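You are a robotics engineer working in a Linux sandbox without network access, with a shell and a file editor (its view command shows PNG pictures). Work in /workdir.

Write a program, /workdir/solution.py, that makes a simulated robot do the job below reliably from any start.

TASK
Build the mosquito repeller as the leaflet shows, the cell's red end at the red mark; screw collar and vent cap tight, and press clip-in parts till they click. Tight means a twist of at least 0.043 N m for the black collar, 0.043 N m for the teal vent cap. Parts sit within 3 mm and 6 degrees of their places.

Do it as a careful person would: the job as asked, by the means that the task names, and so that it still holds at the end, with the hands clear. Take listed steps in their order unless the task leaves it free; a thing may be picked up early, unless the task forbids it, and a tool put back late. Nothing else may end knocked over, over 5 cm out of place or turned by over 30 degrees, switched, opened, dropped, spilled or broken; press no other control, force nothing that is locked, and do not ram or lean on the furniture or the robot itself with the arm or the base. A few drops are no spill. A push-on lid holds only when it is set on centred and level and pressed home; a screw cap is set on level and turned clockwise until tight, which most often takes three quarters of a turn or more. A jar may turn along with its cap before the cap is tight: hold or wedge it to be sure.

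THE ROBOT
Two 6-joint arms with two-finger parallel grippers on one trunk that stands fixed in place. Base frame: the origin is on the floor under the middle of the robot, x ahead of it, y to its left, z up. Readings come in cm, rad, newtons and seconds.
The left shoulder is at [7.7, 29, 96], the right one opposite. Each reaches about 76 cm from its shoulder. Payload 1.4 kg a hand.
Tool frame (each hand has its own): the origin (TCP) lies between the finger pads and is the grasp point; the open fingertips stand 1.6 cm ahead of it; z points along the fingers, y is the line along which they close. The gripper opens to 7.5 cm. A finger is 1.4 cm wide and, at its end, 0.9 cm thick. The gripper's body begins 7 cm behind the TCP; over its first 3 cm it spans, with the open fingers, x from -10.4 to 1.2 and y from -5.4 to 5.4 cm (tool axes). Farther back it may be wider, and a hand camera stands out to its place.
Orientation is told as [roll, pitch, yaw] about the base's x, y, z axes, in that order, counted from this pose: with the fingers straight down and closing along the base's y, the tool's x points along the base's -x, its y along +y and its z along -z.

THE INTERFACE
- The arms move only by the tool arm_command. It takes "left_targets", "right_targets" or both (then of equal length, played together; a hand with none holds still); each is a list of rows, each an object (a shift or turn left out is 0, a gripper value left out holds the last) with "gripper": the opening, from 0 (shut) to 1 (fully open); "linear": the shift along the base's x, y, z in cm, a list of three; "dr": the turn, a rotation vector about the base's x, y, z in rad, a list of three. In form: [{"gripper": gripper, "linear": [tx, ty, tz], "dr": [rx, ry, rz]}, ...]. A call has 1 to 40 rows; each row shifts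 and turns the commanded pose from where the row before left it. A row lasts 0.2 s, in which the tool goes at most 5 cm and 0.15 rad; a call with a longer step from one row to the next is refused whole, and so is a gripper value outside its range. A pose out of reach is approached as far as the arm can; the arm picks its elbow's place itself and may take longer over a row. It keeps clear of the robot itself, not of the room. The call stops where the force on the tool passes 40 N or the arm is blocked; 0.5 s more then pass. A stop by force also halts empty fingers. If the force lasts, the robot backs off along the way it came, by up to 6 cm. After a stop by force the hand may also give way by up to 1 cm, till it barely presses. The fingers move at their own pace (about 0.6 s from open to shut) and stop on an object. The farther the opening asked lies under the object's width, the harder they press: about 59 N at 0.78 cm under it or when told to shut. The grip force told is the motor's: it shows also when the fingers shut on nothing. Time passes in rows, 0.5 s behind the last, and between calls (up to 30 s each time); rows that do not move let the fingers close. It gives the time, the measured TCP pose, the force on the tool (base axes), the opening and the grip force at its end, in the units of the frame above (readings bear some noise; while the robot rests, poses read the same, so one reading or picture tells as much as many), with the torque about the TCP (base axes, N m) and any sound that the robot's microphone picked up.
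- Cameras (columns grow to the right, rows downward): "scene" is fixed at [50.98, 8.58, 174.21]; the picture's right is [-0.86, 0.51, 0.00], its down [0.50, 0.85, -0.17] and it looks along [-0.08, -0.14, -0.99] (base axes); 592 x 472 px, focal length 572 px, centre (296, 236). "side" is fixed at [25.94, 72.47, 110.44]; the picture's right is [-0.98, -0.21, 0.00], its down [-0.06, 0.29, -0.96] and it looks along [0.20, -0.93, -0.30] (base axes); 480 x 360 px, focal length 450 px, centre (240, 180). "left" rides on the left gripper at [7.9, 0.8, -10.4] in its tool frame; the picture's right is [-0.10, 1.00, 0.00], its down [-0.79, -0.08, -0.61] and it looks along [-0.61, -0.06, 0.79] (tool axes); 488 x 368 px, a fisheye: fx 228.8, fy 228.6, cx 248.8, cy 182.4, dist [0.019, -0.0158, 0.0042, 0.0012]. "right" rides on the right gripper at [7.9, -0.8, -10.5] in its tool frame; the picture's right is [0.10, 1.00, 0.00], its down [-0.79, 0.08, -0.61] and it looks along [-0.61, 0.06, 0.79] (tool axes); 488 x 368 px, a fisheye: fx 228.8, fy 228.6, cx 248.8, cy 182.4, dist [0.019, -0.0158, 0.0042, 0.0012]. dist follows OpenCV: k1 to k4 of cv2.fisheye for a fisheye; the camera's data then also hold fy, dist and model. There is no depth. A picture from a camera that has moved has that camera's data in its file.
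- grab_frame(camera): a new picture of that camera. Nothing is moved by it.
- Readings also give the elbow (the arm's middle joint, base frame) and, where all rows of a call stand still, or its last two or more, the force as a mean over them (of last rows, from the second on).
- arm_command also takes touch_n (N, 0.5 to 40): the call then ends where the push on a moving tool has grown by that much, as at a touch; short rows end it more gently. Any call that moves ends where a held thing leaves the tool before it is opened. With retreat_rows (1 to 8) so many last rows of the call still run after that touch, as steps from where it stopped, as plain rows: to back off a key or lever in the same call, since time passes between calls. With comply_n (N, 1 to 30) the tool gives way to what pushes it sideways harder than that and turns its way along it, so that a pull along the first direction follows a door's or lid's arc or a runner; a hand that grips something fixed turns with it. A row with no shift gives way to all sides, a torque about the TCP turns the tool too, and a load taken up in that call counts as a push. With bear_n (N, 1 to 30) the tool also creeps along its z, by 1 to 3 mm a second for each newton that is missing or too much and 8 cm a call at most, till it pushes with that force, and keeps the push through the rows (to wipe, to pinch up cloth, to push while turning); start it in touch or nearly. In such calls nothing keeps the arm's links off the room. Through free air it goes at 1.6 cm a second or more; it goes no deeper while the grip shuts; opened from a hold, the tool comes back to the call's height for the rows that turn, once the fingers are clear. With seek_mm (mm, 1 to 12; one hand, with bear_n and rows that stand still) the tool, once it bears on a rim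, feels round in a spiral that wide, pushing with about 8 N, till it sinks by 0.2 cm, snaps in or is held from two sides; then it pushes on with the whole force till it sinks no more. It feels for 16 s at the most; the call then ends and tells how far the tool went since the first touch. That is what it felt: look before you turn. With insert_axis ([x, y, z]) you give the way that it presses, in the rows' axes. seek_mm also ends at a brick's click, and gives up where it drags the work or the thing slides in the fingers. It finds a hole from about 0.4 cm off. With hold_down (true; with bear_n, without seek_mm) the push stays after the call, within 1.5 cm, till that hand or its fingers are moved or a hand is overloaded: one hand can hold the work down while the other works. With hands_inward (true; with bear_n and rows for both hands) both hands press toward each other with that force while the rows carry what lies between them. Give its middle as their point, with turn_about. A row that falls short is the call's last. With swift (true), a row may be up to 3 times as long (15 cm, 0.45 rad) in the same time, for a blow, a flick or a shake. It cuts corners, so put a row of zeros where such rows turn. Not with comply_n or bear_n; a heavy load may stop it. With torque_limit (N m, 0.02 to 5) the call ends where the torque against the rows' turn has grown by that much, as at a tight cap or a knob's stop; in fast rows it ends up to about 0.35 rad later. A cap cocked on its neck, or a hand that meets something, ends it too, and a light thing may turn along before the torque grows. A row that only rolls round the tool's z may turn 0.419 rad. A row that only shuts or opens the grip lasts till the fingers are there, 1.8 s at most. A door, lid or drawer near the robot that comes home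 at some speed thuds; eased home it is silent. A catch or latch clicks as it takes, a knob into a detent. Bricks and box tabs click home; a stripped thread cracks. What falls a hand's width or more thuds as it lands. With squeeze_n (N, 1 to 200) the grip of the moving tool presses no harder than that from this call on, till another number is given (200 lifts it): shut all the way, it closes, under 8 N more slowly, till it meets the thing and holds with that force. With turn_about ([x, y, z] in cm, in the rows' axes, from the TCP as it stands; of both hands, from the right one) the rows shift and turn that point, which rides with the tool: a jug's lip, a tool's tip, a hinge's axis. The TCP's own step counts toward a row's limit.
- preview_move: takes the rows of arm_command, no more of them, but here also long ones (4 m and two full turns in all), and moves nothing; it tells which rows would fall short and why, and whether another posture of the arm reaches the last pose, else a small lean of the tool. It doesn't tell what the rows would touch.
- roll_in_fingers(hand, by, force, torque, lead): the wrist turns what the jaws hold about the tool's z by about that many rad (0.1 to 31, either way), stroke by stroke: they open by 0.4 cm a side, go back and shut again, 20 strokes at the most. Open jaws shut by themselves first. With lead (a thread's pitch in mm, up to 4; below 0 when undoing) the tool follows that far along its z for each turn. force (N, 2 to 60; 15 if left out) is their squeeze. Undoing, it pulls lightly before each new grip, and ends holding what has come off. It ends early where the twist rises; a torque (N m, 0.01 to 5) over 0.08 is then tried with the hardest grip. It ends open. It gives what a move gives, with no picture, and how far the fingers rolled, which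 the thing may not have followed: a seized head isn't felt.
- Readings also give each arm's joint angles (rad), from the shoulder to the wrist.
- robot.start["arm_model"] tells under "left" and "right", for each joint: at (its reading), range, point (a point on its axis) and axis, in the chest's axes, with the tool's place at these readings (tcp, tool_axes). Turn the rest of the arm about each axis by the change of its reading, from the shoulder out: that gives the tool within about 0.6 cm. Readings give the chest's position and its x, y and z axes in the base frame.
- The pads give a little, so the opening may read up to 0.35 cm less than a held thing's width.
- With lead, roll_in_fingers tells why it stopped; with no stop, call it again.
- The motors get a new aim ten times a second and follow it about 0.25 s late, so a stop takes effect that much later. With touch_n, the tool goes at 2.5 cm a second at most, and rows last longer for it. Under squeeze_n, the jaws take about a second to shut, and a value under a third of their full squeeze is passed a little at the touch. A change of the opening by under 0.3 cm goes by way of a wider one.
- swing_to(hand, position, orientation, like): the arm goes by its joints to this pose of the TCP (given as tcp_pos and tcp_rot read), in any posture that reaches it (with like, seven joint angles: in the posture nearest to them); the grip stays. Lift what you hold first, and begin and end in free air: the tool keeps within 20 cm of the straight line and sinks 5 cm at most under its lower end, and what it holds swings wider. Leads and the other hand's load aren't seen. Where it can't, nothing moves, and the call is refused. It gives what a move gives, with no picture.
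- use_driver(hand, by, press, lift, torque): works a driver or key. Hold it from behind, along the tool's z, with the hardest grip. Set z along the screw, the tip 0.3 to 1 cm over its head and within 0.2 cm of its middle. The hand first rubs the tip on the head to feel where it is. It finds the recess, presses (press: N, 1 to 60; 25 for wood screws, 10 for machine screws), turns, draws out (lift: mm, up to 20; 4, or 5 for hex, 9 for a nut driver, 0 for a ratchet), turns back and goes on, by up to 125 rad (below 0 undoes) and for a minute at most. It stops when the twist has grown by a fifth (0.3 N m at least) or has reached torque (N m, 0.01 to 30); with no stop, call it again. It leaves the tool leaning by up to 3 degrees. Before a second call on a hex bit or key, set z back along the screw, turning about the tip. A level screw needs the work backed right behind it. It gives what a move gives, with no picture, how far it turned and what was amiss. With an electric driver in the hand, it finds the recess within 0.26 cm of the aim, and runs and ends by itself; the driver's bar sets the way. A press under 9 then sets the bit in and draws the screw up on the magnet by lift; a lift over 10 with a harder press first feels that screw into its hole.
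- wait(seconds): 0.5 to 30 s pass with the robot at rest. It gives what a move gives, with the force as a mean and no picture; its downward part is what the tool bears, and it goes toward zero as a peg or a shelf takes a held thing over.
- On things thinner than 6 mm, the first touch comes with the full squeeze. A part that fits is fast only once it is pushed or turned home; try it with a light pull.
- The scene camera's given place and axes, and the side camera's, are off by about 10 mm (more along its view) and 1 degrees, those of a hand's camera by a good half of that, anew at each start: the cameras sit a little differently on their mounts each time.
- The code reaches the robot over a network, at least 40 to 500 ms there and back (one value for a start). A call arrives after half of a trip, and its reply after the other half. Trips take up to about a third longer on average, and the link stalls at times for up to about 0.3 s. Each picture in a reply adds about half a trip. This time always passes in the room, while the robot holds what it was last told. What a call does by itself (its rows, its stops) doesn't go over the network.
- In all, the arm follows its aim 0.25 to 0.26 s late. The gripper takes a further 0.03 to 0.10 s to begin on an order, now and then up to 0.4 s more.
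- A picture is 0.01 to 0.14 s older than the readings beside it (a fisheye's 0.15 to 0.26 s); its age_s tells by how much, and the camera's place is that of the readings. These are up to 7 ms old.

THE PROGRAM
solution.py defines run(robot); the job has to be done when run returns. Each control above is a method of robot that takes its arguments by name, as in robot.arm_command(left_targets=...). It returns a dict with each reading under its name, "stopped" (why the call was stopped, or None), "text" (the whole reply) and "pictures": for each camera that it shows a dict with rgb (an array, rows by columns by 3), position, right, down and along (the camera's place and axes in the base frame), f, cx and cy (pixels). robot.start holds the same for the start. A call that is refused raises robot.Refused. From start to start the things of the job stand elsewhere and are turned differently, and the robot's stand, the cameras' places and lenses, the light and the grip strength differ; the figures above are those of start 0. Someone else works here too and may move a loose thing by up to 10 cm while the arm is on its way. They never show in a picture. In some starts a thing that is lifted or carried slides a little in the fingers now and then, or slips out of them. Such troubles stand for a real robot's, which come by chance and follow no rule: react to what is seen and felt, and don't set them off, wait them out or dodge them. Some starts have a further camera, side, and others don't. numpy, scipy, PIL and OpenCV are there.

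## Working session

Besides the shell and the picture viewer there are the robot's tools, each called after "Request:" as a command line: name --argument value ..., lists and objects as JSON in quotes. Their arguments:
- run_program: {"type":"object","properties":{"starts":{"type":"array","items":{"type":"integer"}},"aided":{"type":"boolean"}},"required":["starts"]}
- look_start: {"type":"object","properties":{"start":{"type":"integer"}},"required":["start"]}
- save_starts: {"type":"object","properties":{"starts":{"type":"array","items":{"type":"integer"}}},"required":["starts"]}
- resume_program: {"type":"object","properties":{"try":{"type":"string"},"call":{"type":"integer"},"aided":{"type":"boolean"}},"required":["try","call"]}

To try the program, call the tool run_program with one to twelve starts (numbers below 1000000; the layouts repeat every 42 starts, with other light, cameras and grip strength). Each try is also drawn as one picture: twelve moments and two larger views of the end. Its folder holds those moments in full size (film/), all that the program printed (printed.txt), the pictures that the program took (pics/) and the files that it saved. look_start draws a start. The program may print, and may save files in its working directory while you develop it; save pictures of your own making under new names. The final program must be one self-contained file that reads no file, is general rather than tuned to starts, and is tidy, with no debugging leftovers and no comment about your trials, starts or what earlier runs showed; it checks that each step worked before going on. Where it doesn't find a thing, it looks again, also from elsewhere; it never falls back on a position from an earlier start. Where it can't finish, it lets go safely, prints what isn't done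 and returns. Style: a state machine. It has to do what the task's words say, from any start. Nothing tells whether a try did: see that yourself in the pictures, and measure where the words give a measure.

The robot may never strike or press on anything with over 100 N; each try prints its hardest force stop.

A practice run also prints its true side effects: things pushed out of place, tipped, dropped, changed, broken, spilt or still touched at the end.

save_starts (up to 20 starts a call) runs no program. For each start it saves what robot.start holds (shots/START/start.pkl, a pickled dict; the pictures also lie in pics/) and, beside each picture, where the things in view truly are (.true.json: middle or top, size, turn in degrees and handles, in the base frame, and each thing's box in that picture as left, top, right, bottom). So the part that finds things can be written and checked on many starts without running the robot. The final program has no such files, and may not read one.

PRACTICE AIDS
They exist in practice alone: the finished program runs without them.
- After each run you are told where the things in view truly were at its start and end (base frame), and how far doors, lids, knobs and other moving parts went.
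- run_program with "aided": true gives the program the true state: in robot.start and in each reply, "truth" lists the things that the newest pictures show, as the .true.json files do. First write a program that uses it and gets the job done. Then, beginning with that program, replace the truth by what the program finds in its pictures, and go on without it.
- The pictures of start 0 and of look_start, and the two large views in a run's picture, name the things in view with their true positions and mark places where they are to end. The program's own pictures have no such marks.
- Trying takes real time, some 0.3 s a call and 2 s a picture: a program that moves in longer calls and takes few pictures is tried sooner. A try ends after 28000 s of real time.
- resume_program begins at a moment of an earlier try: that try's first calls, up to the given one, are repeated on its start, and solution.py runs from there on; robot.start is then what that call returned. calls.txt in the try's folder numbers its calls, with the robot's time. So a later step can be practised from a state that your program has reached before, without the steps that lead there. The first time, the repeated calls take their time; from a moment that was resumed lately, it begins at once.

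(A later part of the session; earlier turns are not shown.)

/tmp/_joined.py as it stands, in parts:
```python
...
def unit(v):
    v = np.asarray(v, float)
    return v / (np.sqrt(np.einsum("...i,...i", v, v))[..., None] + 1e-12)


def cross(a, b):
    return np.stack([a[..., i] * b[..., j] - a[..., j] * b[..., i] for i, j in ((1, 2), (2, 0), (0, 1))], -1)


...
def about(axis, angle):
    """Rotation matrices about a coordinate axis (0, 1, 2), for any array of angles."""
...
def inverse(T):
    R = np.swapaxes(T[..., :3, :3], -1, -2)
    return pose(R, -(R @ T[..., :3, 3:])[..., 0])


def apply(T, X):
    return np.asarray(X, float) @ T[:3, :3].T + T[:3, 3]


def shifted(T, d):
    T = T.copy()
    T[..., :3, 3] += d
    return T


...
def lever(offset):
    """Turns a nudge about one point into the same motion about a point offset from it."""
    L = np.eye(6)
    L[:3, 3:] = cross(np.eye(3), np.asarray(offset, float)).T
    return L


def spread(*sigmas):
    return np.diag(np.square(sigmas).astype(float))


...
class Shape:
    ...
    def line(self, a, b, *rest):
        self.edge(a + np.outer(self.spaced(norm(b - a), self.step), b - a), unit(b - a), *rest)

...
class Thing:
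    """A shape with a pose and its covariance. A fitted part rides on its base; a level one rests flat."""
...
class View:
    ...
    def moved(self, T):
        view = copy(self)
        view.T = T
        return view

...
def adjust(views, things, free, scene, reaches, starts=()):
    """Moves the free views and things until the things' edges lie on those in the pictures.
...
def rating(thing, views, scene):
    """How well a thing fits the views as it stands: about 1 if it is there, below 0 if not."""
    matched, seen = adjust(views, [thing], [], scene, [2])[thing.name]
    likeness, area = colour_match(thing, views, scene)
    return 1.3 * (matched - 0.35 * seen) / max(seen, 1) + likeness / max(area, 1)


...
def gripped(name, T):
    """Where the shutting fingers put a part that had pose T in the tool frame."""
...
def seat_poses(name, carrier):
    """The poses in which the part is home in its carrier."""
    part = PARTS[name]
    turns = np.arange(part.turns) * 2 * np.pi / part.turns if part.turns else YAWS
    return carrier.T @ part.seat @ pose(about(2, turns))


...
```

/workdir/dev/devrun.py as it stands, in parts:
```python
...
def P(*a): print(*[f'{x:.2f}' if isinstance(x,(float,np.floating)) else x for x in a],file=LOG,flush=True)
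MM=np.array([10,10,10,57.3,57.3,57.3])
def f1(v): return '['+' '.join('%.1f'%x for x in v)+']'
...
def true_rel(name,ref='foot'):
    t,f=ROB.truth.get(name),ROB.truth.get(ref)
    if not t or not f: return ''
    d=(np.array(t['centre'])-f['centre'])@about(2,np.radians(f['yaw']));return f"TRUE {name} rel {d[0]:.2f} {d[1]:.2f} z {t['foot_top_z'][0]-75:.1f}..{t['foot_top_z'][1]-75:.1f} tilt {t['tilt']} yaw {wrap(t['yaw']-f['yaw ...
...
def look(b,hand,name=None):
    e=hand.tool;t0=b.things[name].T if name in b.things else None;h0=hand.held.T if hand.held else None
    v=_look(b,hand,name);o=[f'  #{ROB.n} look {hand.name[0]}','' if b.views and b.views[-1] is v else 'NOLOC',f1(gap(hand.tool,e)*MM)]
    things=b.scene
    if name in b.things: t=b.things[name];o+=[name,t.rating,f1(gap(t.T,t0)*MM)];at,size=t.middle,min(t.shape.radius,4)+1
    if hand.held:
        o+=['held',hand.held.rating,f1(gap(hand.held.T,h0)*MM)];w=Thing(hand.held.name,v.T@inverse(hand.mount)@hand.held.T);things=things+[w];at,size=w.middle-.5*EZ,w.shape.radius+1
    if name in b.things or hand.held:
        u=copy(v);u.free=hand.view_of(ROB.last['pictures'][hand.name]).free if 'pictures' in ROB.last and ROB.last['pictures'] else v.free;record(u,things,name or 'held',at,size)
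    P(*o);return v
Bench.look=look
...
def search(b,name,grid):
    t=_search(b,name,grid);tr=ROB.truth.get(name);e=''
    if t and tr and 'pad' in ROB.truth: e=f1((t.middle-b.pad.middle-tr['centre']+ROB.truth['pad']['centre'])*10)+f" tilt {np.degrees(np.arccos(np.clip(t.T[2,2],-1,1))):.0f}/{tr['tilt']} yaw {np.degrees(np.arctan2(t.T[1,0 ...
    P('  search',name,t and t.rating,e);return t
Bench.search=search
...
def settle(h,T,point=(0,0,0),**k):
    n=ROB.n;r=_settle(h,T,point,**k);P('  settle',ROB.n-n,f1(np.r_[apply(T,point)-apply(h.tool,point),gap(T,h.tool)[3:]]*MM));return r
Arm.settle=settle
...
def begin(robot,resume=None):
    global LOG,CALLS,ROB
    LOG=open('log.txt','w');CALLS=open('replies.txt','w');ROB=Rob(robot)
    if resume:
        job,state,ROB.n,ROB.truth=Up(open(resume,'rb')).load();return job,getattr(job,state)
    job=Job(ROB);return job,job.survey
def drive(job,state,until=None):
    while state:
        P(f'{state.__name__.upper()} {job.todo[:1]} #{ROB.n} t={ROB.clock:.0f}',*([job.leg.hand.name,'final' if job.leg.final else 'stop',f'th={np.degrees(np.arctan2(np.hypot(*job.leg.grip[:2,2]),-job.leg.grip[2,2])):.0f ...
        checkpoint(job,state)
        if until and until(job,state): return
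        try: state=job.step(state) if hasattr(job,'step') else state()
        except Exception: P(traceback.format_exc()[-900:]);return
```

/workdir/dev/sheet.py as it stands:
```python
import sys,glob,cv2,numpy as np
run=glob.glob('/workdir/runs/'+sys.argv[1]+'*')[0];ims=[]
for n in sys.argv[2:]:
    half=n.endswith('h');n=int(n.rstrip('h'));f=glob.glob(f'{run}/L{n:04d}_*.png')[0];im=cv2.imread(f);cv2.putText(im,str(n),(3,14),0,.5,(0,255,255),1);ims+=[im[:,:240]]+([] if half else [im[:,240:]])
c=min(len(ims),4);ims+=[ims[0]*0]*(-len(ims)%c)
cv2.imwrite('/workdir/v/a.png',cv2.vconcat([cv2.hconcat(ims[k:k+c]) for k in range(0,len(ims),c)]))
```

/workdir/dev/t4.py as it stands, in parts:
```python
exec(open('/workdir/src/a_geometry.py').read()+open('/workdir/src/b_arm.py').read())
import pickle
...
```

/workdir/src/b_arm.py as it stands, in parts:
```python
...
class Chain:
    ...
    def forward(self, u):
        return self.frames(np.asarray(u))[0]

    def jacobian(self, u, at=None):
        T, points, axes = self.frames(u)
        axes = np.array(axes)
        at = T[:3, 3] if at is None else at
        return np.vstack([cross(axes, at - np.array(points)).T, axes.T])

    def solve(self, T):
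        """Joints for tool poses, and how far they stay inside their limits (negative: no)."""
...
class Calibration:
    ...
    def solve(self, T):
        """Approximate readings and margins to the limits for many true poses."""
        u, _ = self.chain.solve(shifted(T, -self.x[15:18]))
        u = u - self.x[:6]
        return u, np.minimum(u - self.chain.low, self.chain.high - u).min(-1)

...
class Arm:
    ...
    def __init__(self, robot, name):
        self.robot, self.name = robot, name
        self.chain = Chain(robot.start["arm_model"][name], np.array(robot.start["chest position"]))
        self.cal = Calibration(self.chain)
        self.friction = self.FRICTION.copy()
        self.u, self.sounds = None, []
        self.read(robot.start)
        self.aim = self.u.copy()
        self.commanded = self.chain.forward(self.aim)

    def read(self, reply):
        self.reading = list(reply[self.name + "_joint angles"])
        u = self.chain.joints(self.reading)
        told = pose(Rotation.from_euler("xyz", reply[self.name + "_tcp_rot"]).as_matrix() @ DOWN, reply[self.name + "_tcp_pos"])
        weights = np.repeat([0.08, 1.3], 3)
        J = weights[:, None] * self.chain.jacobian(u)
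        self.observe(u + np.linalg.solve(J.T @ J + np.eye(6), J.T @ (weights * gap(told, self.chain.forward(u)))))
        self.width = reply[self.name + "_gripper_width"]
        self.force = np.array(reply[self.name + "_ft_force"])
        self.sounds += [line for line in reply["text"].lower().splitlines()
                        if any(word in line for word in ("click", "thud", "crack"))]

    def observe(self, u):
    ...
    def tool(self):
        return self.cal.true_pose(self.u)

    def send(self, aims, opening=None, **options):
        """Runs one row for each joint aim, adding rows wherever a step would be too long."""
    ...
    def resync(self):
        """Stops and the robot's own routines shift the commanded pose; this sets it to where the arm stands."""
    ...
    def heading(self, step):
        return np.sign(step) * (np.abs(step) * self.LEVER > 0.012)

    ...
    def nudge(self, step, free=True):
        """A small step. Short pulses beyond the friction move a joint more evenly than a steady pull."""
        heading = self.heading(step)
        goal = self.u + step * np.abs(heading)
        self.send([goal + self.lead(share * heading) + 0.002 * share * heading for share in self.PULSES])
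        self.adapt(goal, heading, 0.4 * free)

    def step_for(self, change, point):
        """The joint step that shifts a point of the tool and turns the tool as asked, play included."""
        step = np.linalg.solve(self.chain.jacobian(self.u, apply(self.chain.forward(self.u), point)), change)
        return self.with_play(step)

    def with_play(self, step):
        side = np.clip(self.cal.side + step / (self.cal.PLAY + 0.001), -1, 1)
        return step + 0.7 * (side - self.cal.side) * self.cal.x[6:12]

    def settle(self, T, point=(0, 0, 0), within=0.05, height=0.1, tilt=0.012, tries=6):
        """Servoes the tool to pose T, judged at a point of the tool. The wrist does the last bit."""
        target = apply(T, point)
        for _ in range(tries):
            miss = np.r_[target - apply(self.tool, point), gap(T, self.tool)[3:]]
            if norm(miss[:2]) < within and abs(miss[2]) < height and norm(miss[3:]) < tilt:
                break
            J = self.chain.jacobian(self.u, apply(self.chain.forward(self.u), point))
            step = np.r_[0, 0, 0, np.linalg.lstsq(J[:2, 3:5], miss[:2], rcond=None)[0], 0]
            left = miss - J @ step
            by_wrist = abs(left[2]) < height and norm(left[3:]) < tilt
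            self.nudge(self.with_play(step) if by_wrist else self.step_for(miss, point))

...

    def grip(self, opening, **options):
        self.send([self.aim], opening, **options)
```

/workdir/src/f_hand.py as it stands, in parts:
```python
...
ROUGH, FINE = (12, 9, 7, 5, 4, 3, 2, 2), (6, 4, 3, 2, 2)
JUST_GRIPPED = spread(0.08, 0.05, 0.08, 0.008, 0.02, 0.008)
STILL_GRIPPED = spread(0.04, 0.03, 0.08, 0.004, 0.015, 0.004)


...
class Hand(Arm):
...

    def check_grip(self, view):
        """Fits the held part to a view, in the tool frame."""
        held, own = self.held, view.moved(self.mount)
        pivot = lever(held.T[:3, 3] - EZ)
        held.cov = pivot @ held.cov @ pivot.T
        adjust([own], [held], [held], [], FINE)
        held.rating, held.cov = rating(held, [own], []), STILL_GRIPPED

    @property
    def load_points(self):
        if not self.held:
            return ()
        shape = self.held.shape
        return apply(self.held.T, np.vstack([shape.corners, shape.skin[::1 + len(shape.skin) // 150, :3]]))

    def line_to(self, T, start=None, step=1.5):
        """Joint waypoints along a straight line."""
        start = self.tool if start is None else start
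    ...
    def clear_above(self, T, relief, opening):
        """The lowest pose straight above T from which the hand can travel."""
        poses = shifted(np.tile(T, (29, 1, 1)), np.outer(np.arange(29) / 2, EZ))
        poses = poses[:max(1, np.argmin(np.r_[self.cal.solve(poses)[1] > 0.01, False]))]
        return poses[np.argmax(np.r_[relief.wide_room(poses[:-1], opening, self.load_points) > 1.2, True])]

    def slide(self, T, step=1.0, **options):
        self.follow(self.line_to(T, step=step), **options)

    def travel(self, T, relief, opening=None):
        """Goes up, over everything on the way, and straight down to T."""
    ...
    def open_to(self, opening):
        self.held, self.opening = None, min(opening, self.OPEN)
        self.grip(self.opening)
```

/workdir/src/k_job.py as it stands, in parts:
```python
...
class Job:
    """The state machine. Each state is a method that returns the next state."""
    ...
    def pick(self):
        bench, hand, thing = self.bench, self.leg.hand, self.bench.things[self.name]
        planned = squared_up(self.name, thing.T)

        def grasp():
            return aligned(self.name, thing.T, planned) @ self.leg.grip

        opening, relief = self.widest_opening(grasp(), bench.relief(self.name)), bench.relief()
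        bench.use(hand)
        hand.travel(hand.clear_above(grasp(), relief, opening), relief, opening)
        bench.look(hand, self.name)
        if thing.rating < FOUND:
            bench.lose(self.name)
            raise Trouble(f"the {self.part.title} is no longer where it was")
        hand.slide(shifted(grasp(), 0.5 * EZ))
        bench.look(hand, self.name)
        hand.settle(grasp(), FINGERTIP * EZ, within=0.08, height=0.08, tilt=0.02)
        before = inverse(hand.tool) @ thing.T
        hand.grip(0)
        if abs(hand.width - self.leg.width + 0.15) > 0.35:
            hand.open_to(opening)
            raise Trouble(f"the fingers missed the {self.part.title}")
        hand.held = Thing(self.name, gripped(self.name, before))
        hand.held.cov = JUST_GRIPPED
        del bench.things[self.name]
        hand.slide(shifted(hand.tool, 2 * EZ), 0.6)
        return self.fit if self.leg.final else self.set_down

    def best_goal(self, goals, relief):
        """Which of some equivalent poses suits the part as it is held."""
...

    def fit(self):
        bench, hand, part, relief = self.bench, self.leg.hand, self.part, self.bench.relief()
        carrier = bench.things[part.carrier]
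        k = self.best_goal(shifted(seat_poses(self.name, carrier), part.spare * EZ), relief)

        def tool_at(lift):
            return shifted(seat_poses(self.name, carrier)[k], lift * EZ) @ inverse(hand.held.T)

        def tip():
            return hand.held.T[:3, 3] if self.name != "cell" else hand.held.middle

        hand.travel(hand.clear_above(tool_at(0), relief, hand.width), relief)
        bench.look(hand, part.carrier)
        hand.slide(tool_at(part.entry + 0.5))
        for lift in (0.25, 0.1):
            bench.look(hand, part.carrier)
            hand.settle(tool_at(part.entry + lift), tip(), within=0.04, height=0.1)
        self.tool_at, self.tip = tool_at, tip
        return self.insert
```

```bash
cd /workdir; cat runs/016_start30/log.txt | cut -c1-220; python3 dev/sheet.py 016 29 32 43 47 51 59; cat runs/016_start30/printed.txt | tail -30 | cut -c1-250
```

```text
SURVEY ['button'] #0 t=0
  #4 look r  [-12.0 5.7 1.7 0.2 -1.0 -0.4]
  #7 look r  [0.4 0.4 -0.4 0.2 0.0 -0.4]
  #10 look r  [0.2 -0.4 -0.8 -0.2 0.1 0.3]
  #13 look r  [1.8 -0.2 0.4 0.1 0.0 -0.5]
  #17 look l  [-8.3 7.8 0.3 0.0 1.5 -0.1]
  #20 look l  [-1.9 1.6 5.5 0.4 -0.2 0.1]
  #23 look l  [-1.3 -0.9 -0.9 0.1 -0.0 -0.3]
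  #26 look l  [0.8 -0.5 -1.2 -0.3 -0.1 -0.2]
  search foot 1.11 [0.7 1.6 0.3] tilt 0/0 yaw -90/-90.0
  search shell 1.00 [-0.4 1.2 0.2] tilt 0/0 yaw 40/-141.0
  search cap 1.12 [-0.3 -0.4 0.0] tilt 0/0 yaw 164/94.0
  search cover 0.98 [-0.4 0.1 0.5] tilt 0/0 yaw 144/-36.0
  search refill 0.77 [0.6 0.1 0.1] tilt 0/0 yaw -89/89.0
  search cell 1.15 [-0.6 0.1 -0.2] tilt 90/90 yaw 2/-90.0
  search ring 1.20 [-0.1 -0.1 0.1] tilt 0/0 yaw 90/-90.0
  search collar 0.76 [-1.2 -0.0 0.2] tilt 0/0 yaw -93/157.0
  search button 0.89 [0.4 0.5 -0.1] tilt 0/0 yaw -77/-171.0
  search lens 0.84 [-0.2 -0.1 -0.0] tilt 0/0 yaw -176/150.0
  search holder 0.87 [0.7 0.9 0.0] tilt 0/0 yaw -27/-97.0
  search wick 0.95 [-0.2 0.1 0.5] tilt 0/0 yaw -67/-90.0
LOCATE ['button'] #26 t=55
PLAN ['button'] #26 t=55
PICK ['button'] #26 t=55 left final th=0 1.13
  #29 look l  [4.5 -0.4 0.3 -0.2 -0.0 -0.1] button 0.98 [-0.4 0.4 0.0 -0.0 0.0 -0.9]
  #32 look l  [-1.0 0.4 -0.5 0.1 0.2 -0.0] button 0.96 [0.3 -0.1 0.0 -0.0 0.0 1.3]
  settle 3 [0.4 0.4 0.4 -0.0 0.1 -0.0]
FIT ['button'] #37 t=86
  #40 look l  [1.3 -0.4 0.5 -0.1 -0.3 0.3] foot 1.19 [-0.2 0.1 0.0 -0.0 -0.0 -0.2] held 0.66 [-0.9 0.1 -0.2 -0.1 -1.7 -0.0]
  #43 look l  [0.0 -0.4 0.2 -0.2 0.1 0.1] foot 1.16 [0.1 0.0 0.0 0.0 0.0 0.1] held 1.05 [-0.7 -0.2 0.3 -0.0 -1.4 -0.0]
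  settle 2 [-0.3 -0.0 -0.1 0.1 0.1 -0.1]
  #47 look l  [0.5 0.0 -0.2 -0.0 -0.1 0.1] foot 1.17 [0.0 -0.1 0.0 0.0 0.0 0.0] held 1.08 [-0.6 -0.0 0.4 -0.0 -1.1 -0.0]
  settle 2 [-0.1 -0.2 -0.8 0.1 0.1 -0.1]
INSERT ['button'] #49 t=108
  #51 look l  [0.2 -0.2 0.1 -0.1 -0.0 -0.3] foot 1.18 [-0.2 -0.1 0.0 -0.0 0.0 -0.0] held 1.16 [-0.4 -0.1 0.4 -0.0 -0.6 -0.0]
  settle 4 [0.3 -0.0 -0.4 0.0 0.1 0.1]
TRY [0.0 0.0 0.0] [-0.3 0.0 7.8] [0.3 -0.2 5.9] [3.3 -1.5 4.7] TRUE button rel 6.00 -1.60 z 2.3..4.1 tilt 4 yaw -5
  #59 look l  [0.9 -0.2 0.1 -0.1 -0.1 0.0] foot 1.18 [0.1 0.0 0.0 0.0 0.0 -0.1] held 1.13 [-0.5 0.0 0.4 -0.0 -0.5 -0.0]
 SEEK [4.6 -1.9 4.3] [4.6 -1.6 1.8] [5.1 -1.9 3.1] [0.1 -0.2 3.4] 19 s 1 s the left tool went since the first touch: [-0.06, 0.0, -0.02] TRUE button rel 5.90 -1.70 z 2.3..4.0 tilt 3 yaw -6
  #64 look l  [-0.5 -0.1 0.4 0.0 0.1 -0.2] foot 1.20 [-0.2 0.1 0.0 -0.0 -0.0 0.1] held 1.19 [-0.3 -0.0 0.4 -0.0 -0.3 -0.0]
  settle 2 [-0.1 -0.3 -0.5 0.1 0.1 0.0]
TRY [-0.5 0.5 0.0] [-0.4 0.7 7.9] [0.3 0.5 5.9] [3.8 -1.3 3.9] TRUE button rel 5.90 -1.60 z 2.3..4.1 tilt 4 yaw -5
  #70 look l  [1.4 -0.2 -0.1 -0.1 -0.2 0.2] foot 1.20 [0.1 -0.1 0.0 -0.0 0.0 -0.1] held 1.15 [-0.3 -0.0 0.3 -0.0 -0.3 -0.0]
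 SEEK [5.6 -1.6 3.4] [6.4 -1.5 0.9] [6.3 -1.8 2.1] [0.3 -1.5 3.3] 20 s 1 s the left tool went since the first touch: [-0.06, 0.0, -0.02] TRUE button rel 5.90 -1.70 z 2.3..4.0 tilt 3 yaw -6
  #75 look l  [-0.4 -0.3 0.3 -0.0 0.1 -0.1] foot 1.21 [-0.1 0.1 0.0 -0.0 -0.0 0.0] held 1.17 [-0.2 0.0 0.2 -0.0 -0.1 -0.0]
  settle 6 [0.2 0.0 0.1 0.1 -0.0 -0.0]
TRY [0.1 -1.4 0.0] [-0.1 -1.4 7.3] [-0.8 -1.1 4.2] [1.6 -2.3 3.3] TRUE button rel 6.00 -2.00 z 2.3..4.1 tilt 5 yaw -6
  #86 look l  [0.3 -0.7 0.3 0.0 -0.1 0.1] foot 1.22 [0.2 -0.1 0.0 -0.0 0.0 -0.1] held 1.20 [-0.1 0.1 0.2 -0.0 -0.1 -0.0]
  settle 4 [-0.1 0.0 0.2 -0.3 0.1 0.1]
TRY [0.4 0.6 0.0] [0.5 0.5 7.2] [-0.1 1.3 3.4] [0.9 0.5 2.9] TRUE button rel 5.60 -2.00 z 2.3..4.1 tilt 5 yaw -6
  #95 look l  [0.9 0.9 -0.2 0.1 -0.1 -0.0] foot 1.21 [-0.3 0.1 0.0 -0.0 0.0 0.1] held 1.21 [-0.1 -0.1 0.1 -0.0 -0.1 -0.0]
  settle 2 [0.2 -0.2 0.2 0.0 -0.2 0.1]
TRY [-1.4 -0.2 0.0] [-1.5 -0.0 7.2] [-2.6 0.4 3.3] [-0.8 -0.3 2.6] TRUE button rel 5.90 -2.30 z 2.3..4.1 tilt 6 yaw -6
  #102 look l  [-0.1 -0.8 0.1 -0.1 0.0 0.0] foot 1.21 [0.2 -0.0 0.0 0.0 0.0 -0.0] held 1.18 [-0.1 0.1 0.1 -0.0 0.1 -0.0]
  settle 6 [-0.7 0.0 0.5 -0.2 -0.0 0.2]
TRY [1.7 -1.1 0.0] [2.3 -1.1 6.9] [1.6 -0.7 3.4] [3.2 -1.8 2.8] TRUE button rel 5.90 -1.80 z 2.3..4.1 tilt 5 yaw -6
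  #113 look l  [0.4 0.3 0.1 0.0 -0.1 -0.0] foot 1.21 [-0.1 -0.1 0.0 0.0 0.0 0.0] held 1.20 [-0.0 -0.1 0.1 -0.0 -0.1 0.0]
  settle 4 [0.2 -0.1 0.3 -0.0 -0.0 -0.0]
TRY [-0.3 1.0 0.0] [-0.5 1.1 7.1] [-0.4 0.9 4.3] [4.0 -0.9 2.9] TRUE button rel 5.80 -1.70 z 2.4..4.1 tilt 4 yaw -6
  #122 look l  [0.5 -0.0 0.2 -0.1 -0.1 0.1] foot 1.23 [0.1 0.0 0.0 0.0 0.0 -0.0] held 1.22 [-0.1 -0.0 0.3 -0.0 0.0 -0.0]
  settle 3 [0.2 0.1 0.2 -0.0 -0.0 -0.0]
TRY [-1.3 -2.5 0.0] [-1.5 -2.6 7.2] [-2.5 -2.3 3.6] [-0.4 -3.1 2.8] TRUE button rel 6.10 -2.20 z 2.3..4.1 tilt 5 yaw -7
  #130 look l  [-0.1 -0.5 -0.2 0.1 -0.0 -0.0] foot 1.21 [0.1 0.1 0.0 0.0 0.0 -0.0] held 1.21 [-0.0 0.1 0.1 -0.0 0.3 -0.0]
  settle 6 [0.0 -0.2 0.3 -0.0 -0.0 0.1]
TRY [0.0 0.0 0.0] [-0.0 0.2 7.1] [-0.1 0.5 4.1] [4.6 -1.5 2.7] TRUE button rel 5.90 -1.70 z 2.4..4.1 tilt 4 yaw -7
  #141 look l  [0.2 0.1 0.1 -0.0 -0.0 -0.0] foot 1.24 [-0.2 -0.0 0.0 -0.0 -0.0 0.0] held 1.19 [-0.1 -0.0 0.0 -0.0 -0.2 -0.0]
  settle 2 [0.1 -0.3 0.1 -0.0 -0.1 -0.1]
TRY [-0.9 0.4 0.0] [-1.0 0.7 7.3] [-1.5 0.8 4.3] [3.6 -1.6 2.7] TRUE button rel 5.90 -1.80 z 2.4..4.1 tilt 4 yaw -7
```

View /workdir/v/a.png

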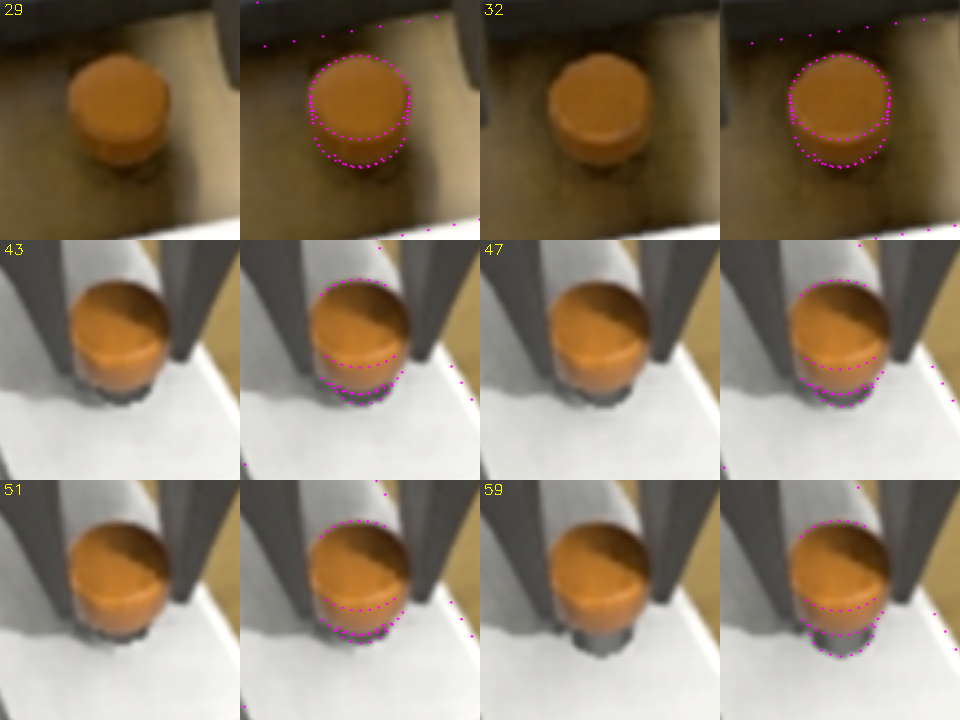

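View /workdir/start0/pics/000_scene.png

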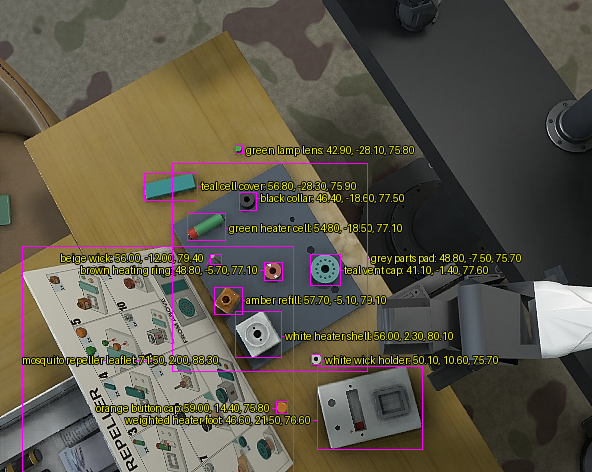

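```bash
cd /workdir; python3 - <<'E'
import re
p='src/f_hand.py';s=open(p).read()
s=s.replace('''JUST_GRIPPED = spread(0.08, 0.05, 0.08, 0.008, 0.02, 0.008)
STILL_GRIPPED = spread(0.04, 0.03, 0.08, 0.004, 0.015, 0.004)
''','')
a=s.index('    def check_grip');b=s.index('    @property\n    def load_points')
s=s[:a]+'''    def take(self, name, T):
        """Notes a part between the fingers, at pose T in the tool frame."""
        self.held, self.taken = Thing(name, T), T

    def check_grip(self, view):
        """Fits the held part to a view, in the tool frame. Its size is too poor a cue to its distance."""
        held, own = self.held, view.moved(self.mount)
        across = unit(cross(apply(self.taken, held.shape.middle) - own.eye, EY))
        cov = spread(0.01, 0.04, 0.01, 0.002, 0.002 * held.shape.radius, 0.002)
        cov[:3, :3] += 0.1 ** 2 * np.outer(across, across)
        pivot = lever(self.taken[:3, 3] - EZ)
        held.T, held.cov = self.taken, pivot @ cov @ pivot.T
        adjust([own], [held], [held], [], FINE)
        held.rating = rating(held, [own], [])

'''+s[b:]
open(p,'w').write(s)
p='src/k_job.py';s=open(p).read()
s=s.replace('''        hand.held = Thing(self.name, gripped(self.name, before))
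        hand.held.cov = JUST_GRIPPED
''','''        hand.take(self.name, gripped(self.name, before))
''')
open(p,'w').write(s)
E
cat > solution.py <<'E'
import sys
sys.path.insert(0,'/workdir/dev')
import devrun as D
from devrun import *
def notes(r): return [l for l in r['text'].splitlines() if not re.match('clock|chest|left|right|truth',l)]
def insert(self):
    hand,part,bench,name=self.leg.hand,self.part,self.bench,self.name;tool_at,tip=self.tool_at,self.tip;del self.tool_at,self.tip
    def rel(): return f1((apply(hand.tool,tip())-apply(tool_at(0),tip()))*10)
    for k,(r,w,F) in enumerate(((0,6,6),(.1,6,6),(.2,6,6),(.2,10,6),(.3,10,6),(.1,10,6),(.2,3,6),(0,8,25))):
        o=r*about(2,2.4*k)[:,0]
        bench.look(hand,part.carrier);hand.settle(shifted(tool_at(part.entry+.12),o),tip(),within=.035,height=.06);a=rel();bench.look(hand,part.carrier)
        P('TRY',w,F,f1(o*10),a,rel(),true_rel(name));t=D.ROB.clock
        r=D.ROB.arm_command(**{hand.name+'_targets':[{}]*2},bear_n=F,seek_mm=w,insert_axis=[0,0,-1]);hand.read(r);e=rel();t=D.ROB.clock-t;tr=true_rel(name);hand.resync()
        P(' SEEK',e,rel(),f1(hand.force),'%.0f s'%t,*notes(r),tr)
        if F>20: bench.look(hand,part.carrier);P(rel());return
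        hand.slide(shifted(hand.tool,(part.entry+.3-(hand.tool-tool_at(0))[2,3])*EZ),.3)
        if (hand.tool-tool_at(0))[2,3]<.5: P('stuck');return
Job.insert=insert
def run(robot):
    job,state=begin(robot,'/workdir/runs/016_start30/ck0037.pkl')
    h=job.leg.hand;h.taken=h.held.T
    drive(job,state)
E
```

```text
(no output)
```

Request:
resume_program --try "runs/016_start30" --call 37 --aided true

```text
start 30: the program ran to its end; ended at 298 s after 72 calls; force stops 0; side effects: mh button is still touched; picture: runs/017_start30/film.png
truly, at the start (base frame, cm): weighted heater foot middle [39.0, 20.0, 76.6], turned -90.0 degrees; green heater cell middle [44.8, -18.5, 77.1], turned -90.0 degrees; amber refill middle [46.1, 6.1, 79.1], turned 89.0 degrees; beige wick middle [46.0, -12.0, 79.4], turned -90.0 degrees; teal cell cover middle [39.2, -30.5, 75.9], turned -36.0 degrees; white wick holder middle [46.9, 12.9, 75.7], turned -97.0 degrees; black collar middle [30.0, -11.0, 77.5], turned 157.0 degrees; white heater shell middle [28.4, 17.4, 78.7], turned -141.0 degrees; brown heating ring middle [38.8, -5.7, 77.1], turned -90.0 degrees; teal vent cap middle [32.0, 2.4, 77.6], turned 94.0 degrees; orange button cap middle [39.8, 9.5, 75.8], turned -171.0 degrees; green lamp lens middle [28.7, -22.8, 75.8], turned 150.0 degrees; grey parts pad middle [38.8, -7.5, 75.7], turned -90.0 degrees; mosquito repeller leaflet middle [61.5, 2.0, 88.3], turned -90.0 degrees
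truly, at the end (base frame, cm): weighted heater foot middle [39.0, 20.0, 76.7], turned -90.0 degrees; green heater cell middle [44.8, -18.5, 77.1], turned -90.0 degrees; amber refill middle [46.1, 6.1, 79.1], turned 89.0 degrees; beige wick middle [46.0, -12.0, 79.4], turned -90.0 degrees; teal cell cover middle [39.2, -30.5, 75.9], turned -36.0 degrees; white wick holder middle [46.9, 12.9, 75.7], turned -97.0 degrees; black collar middle [30.0, -11.0, 77.5], turned 157.0 degrees; white heater shell middle [28.4, 17.4, 78.7], turned -141.0 degrees; brown heating ring middle [38.8, -5.7, 77.1], turned -90.0 degrees; teal vent cap middle [32.0, 2.4, 77.6], turned 94.0 degrees; orange button cap middle [37.0, 14.2, 77.7], turned -95.0 degrees; green lamp lens middle [28.7, -22.8, 75.8], turned 150.0 degrees; grey parts pad middle [38.8, -7.5, 75.7], turned -90.0 degrees; mosquito repeller leaflet middle [61.5, 2.0, 88.3], turned -90.0 degrees
```

```bash
cd /workdir; cat runs/017*/log.txt | cut -c1-230
```

```text
FIT ['button'] #37 t=83
  #40 look l  [1.3 -0.3 0.3 -0.1 -0.3 0.4] foot 1.20 [-0.1 0.0 0.0 -0.0 0.0 -0.2] held 0.73 [0.3 0.1 0.2 0.0 -0.0 0.0]
  #43 look l  [-0.6 -0.3 -0.2 -0.1 0.1 0.0] foot 1.15 [0.1 0.0 0.0 0.0 0.0 0.1] held 0.83 [0.1 -0.1 0.1 -0.0 -0.0 -0.0]
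  settle 6 [0.1 -0.1 -0.4 -0.0 0.0 -0.1]
  #51 look l  [-0.3 0.3 0.1 0.0 0.1 0.0] foot 1.15 [-0.0 -0.1 0.0 0.0 0.0 0.0] held 0.86 [0.1 -0.1 0.0 0.0 -0.0 -0.0]
  settle 2 [0.2 -0.1 -0.5 0.0 -0.0 -0.1]
INSERT ['button'] #53 t=116
  #55 look l  [0.6 -0.1 0.1 -0.0 -0.1 0.0] foot 1.15 [-0.1 0.1 0.0 0.0 0.0 0.0] held 0.85 [-0.1 0.2 -0.1 -0.0 0.0 0.0]
  settle 6 [-0.0 -0.2 -0.4 0.1 -0.1 -0.1]
  #63 look l  [-0.1 -0.1 0.1 -0.0 0.0 0.0] foot 1.15 [0.0 0.0 0.0 0.0 0.0 0.0] held 0.84 [0.1 -0.1 0.1 0.0 0.0 -0.0]
TRY 6 6 [0.0 0.0 0.0] [0.0 0.2 7.8] [-0.3 0.0 7.9] TRUE button rel 5.80 -2.00 z 2.6..4.2 tilt 1 yaw -5
 SEEK [2.6 0.4 4.3] [2.7 -0.4 5.1] [0.2 0.1 2.5] 19 s the left tool went since the first touch: [0.0, 0.1, -0.02] TRUE button rel 5.90 -1.70 z 2.3..4.0 tilt 3 yaw -5
  #68 look l  [-0.0 -0.2 0.2 -0.1 0.0 -0.3] foot 1.16 [-0.1 0.1 0.0 -0.0 -0.0 -0.0] held 0.80 [-0.1 0.1 -0.1 -0.0 -0.0 0.0]
  settle 4 [0.1 -0.1 -0.4 0.2 -0.0 -0.0]
  #74 look l  [0.2 -0.8 0.0 0.0 -0.1 0.1] foot 1.15 [0.1 0.0 0.0 -0.0 0.0 0.0] held 0.92 [0.4 -0.1 0.2 0.0 0.0 -0.0]
TRY 6 6 [-0.7 0.7 0.0] [-0.8 0.7 7.8] [-1.2 -0.0 7.6] TRUE button rel 5.80 -2.00 z 2.6..4.2 tilt 1 yaw -5
 SEEK [2.8 -0.7 4.2] [2.8 -1.4 5.1] [-0.4 -0.9 1.5] 19 s the left tool went since the first touch: [0.0, 0.13, -0.02] TRUE button rel 5.90 -1.70 z 2.3..4.0 tilt 3 yaw -5
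  #79 look l  [-0.1 0.3 -0.0 -0.1 0.1 -0.1] foot 1.16 [-0.1 -0.2 0.0 0.0 0.0 0.0] held 0.86 [-0.4 0.2 -0.2 -0.0 -0.1 0.0]
  settle 4 [0.1 0.0 0.4 0.0 0.0 0.0]
  #85 look l  [0.3 -0.6 0.0 0.1 -0.1 0.1] foot 1.18 [0.1 0.1 0.0 0.0 0.0 -0.0] held 0.85 [0.2 -0.1 0.1 0.0 0.0 -0.0]
TRY 6 6 [0.2 -2.0 0.0] [0.1 -2.0 7.0] [0.2 -2.7 6.9] TRUE button rel 6.10 -1.90 z 2.5..4.1 tilt 1 yaw -5
 SEEK [3.6 -2.9 4.3] [3.4 -3.6 5.3] [0.5 0.2 3.0] 19 s the left tool went since the first touch: [0.0, 0.13, -0.01] TRUE button rel 6.20 -1.60 z 2.3..4.0 tilt 3 yaw -5
  #90 look l  [-0.2 0.4 0.4 -0.1 0.1 -0.1] foot 1.16 [-0.2 -0.0 0.0 -0.0 -0.0 -0.1] held 0.82 [-0.2 0.0 -0.1 0.0 0.0 0.0]
  settle 4 [-0.2 0.2 -0.3 0.3 -0.1 -0.1]
  #96 look l  [0.1 -0.3 -0.0 -0.0 -0.0 -0.0] foot 1.15 [0.1 0.1 0.0 -0.0 0.0 0.1] held 0.81 [-0.0 -0.1 -0.0 -0.0 -0.0 -0.0]
TRY 10 6 [1.2 1.6 0.0] [1.5 1.4 7.7] [1.4 1.0 7.7] TRUE button rel 5.70 -1.80 z 2.6..4.2 tilt 1 yaw -6
 SEEK [5.3 1.1 4.5] [5.4 0.6 5.4] [-0.6 0.0 3.1] 19 s the left tool went since the first touch: [0.01, 0.16, 0.0] TRUE button rel 5.80 -1.40 z 2.3..4.0 tilt 3 yaw -5
  #101 look l  [0.0 -0.1 0.1 -0.1 0.0 -0.0] foot 1.18 [-0.1 -0.1 0.0 -0.0 -0.0 -0.1] held 0.77 [0.0 0.0 0.0 -0.0 0.0 0.0]
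  settle 3 [0.2 -0.2 0.2 0.0 0.0 -0.0]
  #106 look l  [0.3 0.4 -0.2 0.0 -0.1 0.1] foot 1.14 [0.3 0.0 -0.0 -0.0 0.0 0.1] held 0.72 [0.0 0.1 0.0 -0.0 0.0 0.0]
TRY 10 6 [-3.0 -0.5 0.0] [-3.1 -0.4 7.2] [-3.1 0.2 6.9] TRUE button rel 5.80 -2.30 z 2.5..4.1 tilt 1 yaw -5
   !!  heard: snap
 SEEK [0.2 1.5 -1.1] [-0.1 0.6 -0.4] [-1.8 -0.1 0.7] 19 s the left tool went since the first touch: [-0.06, 0.26, -0.55] heard: snap TRUE button rel 5.80 -2.00 z 1.8..3.5 tilt 3 yaw -5
stuck
```

```bash
cd /workdir
python3 - <<'E'
p='src/b_arm.py';s=open(p).read()
s=s.replace('''        self.sounds += [line for line in reply["text"].lower().splitlines()
                        if any(word in line for word in ("click", "thud", "crack"))]
''','''        self.heard += " ".join(line for line in reply["text"].splitlines() if line.startswith("heard"))
''').replace('self.u, self.sounds = None, []','self.u, self.heard = None, ""')
a=s.index('    def settle');b=s.index('    def grip')
s=s[:a]+'''    def slopes(self, point):
        """How a point of the tool moves, and the tool turns, with each joint."""
        return self.chain.jacobian(self.u, apply(self.chain.forward(self.u), point))

    def settle(self, T, point=(0, 0, 0), within=0.05, height=0.1, tilt=0.012, tries=6, above=None):
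        """Servoes the tool to pose T, judged at a point of the tool. The wrist does the last bit.

        With `above`, the tool stays that much higher, at the place from which a dip leads to T.
        """
        for _ in range(tries):
            J = self.slopes(point)
            miss = np.r_[apply(T, point) - apply(self.tool, point), gap(T, self.tool)[3:]]
            aside = np.eye(6)[:2]
            if above is not None:
                aside[:, 2] = -J[:2, 1] / J[2, 1]
                miss[:3] += above * J[:3, 1] / J[2, 1]
            if norm(aside @ miss) < within and abs(miss[2]) < height and norm(miss[3:]) < tilt:
                break
            step = np.r_[0, 0, 0, np.linalg.solve(aside @ J[:, 3:5], aside @ miss), 0]
            left = miss - J @ step
            by_wrist = abs(left[2]) < height and norm(left[3:]) < tilt
            self.nudge(self.with_play(step if by_wrist else np.linalg.solve(J, miss)))

    def dip(self, depth, point):
        """Sinks by the shoulder alone: on a slant, but along a line that friction can't bend."""
        step = -depth / self.slopes(point)[2, 1] * np.eye(6)[1]
        self.send([self.u + share * step + self.lead(self.heading(step)) for share in (0.25, 0.5, 0.75, 1, 1)])

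    def push(self, force, point):
        """Bears down with a point of the tool (N)."""
        J = self.slopes(point)
        load = J[2] * -force / 100 / self.STIFFNESS
        lead = self.lead(self.heading(np.linalg.solve(J, -np.eye(6)[2])) * [0, 1, 1, 0, 0, 0])
        held = self.aim - self.u
        self.send([self.u + held + share * (lead + load - held) for share in (0.25, 0.5, 0.75, 1, 1, 1)])

    def relax(self):
        self.send([self.u + self.lead(0)] * 2)

'''+s[b:]
s=s.replace('''    def step_for(self, change, point):
        """The joint step that shifts a point of the tool and turns the tool as asked, play included."""
        step = np.linalg.solve(self.chain.jacobian(self.u, apply(self.chain.forward(self.u), point)), change)
        return self.with_play(step)

    def with_play(self, step):
''','''    def with_play(self, step):
        """The step in the readings that gives this true step."""
''')
open(p,'w').write(s)
p='src/k_job.py';s=open(p).read()
s=s.replace("hand.grip(0)","hand.grip(0, squeeze_n=40)")
a=s.index('    def fit(self)')
s=s[:a]+'''    @property
    def tip(self):
        """The point of the held part that has to find its way in (tool frame)."""
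        held = self.leg.hand.held
        return held.middle if self.name == "cell" else held.T[:3, 3]

    def over_seat(self, height):
        """The tool pose that holds the part this far above its seat."""
        seat = seat_poses(self.name, self.bench.things[self.part.carrier])[self.turn]
        return shifted(seat, height * EZ) @ inverse(self.leg.hand.held.T)

    def offset(self):
        return apply(self.leg.hand.tool, self.tip) - apply(self.over_seat(0), self.tip)

    def approach(self):
        bench, hand, part, relief = self.bench, self.leg.hand, self.part, self.bench.relief()
        self.turn = self.best_goal(shifted(seat_poses(self.name, bench.things[part.carrier]), part.spare * EZ), relief)
        hand.travel(hand.clear_above(self.over_seat(0), relief, hand.width), relief)
        bench.look(hand, part.carrier)
        hand.slide(self.over_seat(part.entry + 0.4))
        return self.insert
'''
s=s.replace("return self.fit if","return self.approach if")
open(p,'w').write(s)
p='dev/devrun.py';s=open(p).read()
s=s.replace("P('  settle',ROB.n-n,f1(np.r_[apply(T,point)-apply(h.tool,point),gap(T,h.tool)[3:]]*MM));return r","ROB.settled=(ROB.n-n,f1(np.r_[apply(T,point)-apply(h.tool,point),gap(T,h.tool)[3:]]*MM));return r")
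s=s.replace("    P(*o);return v","    if not QUIET or 'NOLOC' in o: P(*o)\n    return v").replace("MM=np.array","QUIET=False\nMM=np.array")
s=s.replace("    P('  search'","    if not QUIET: P('  search'")
open(p,'w').write(s)
E
cat > solution.py <<'E'
import sys
sys.path.insert(0,'/workdir/dev')
import devrun as D
from devrun import *
D.QUIET=True
def notes(r): return [l for l in r['text'].splitlines() if not re.match('clock|chest|left|right|truth',l)]
def insert(self):
    hand,part,bench,name=self.leg.hand,self.part,self.bench,self.name;tip=self.tip
    def rel(): return f1(self.offset()*10)
    hand.heard=''
    for k in range(16):
        o=.04*np.sqrt(k)*about(2,2.4*k)[:,0]
        for _ in range(1+(k==0)):
            bench.look(hand,part.carrier);hand.settle(shifted(self.over_seat(part.entry),o),self.tip,within=.03,height=.06,above=.15)
        a=rel();hand.dip(.55,self.tip);b=rel()
        P('PECK',f1(o[:2]*10),D.ROB.settled[0],a,b,true_rel(name)[5+len(name):])
        if self.offset()[2]>part.entry-.25 and name=='button':
            t=D.ROB.clock;r=D.ROB.arm_command(**{hand.name+'_targets':[{}]*2},bear_n=6,seek_mm=6,insert_axis=[0,0,-1]);hand.read(r);e=rel();t=D.ROB.clock-t;tr=true_rel(name);hand.resync()
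            P(' SEEK',e,rel(),'%.0f s'%t,*notes(r),tr)
        if self.offset()[2]<part.entry-.25:
            for F in(4,8,12,18):
                if 'snap' in hand.heard: break
                hand.push(F,self.tip);P(' PUSH',F,rel(),f1(hand.force),true_rel(name)[5+len(name):])
            if 'snap' in hand.heard: break
        hand.nudge(np.eye(6)[1]*(part.entry+.2-self.offset()[2])/hand.slopes(self.tip)[2,1],False)
    hand.relax();hand.open_to(hand.width+1.2)
    carrier=bench.things[part.carrier];bench.things[name]=Thing(name,part.seat,SEATED,base=carrier.base or carrier)
    hand.slide(shifted(hand.tool,3*EZ));self.todo.pop(0)
    return self.locate if self.todo else None
Job.insert=insert
def run(robot):
    job,state=begin(robot)
    job.todo=['lens','button']
    drive(job,state)
E
```

```text
(no output)
```

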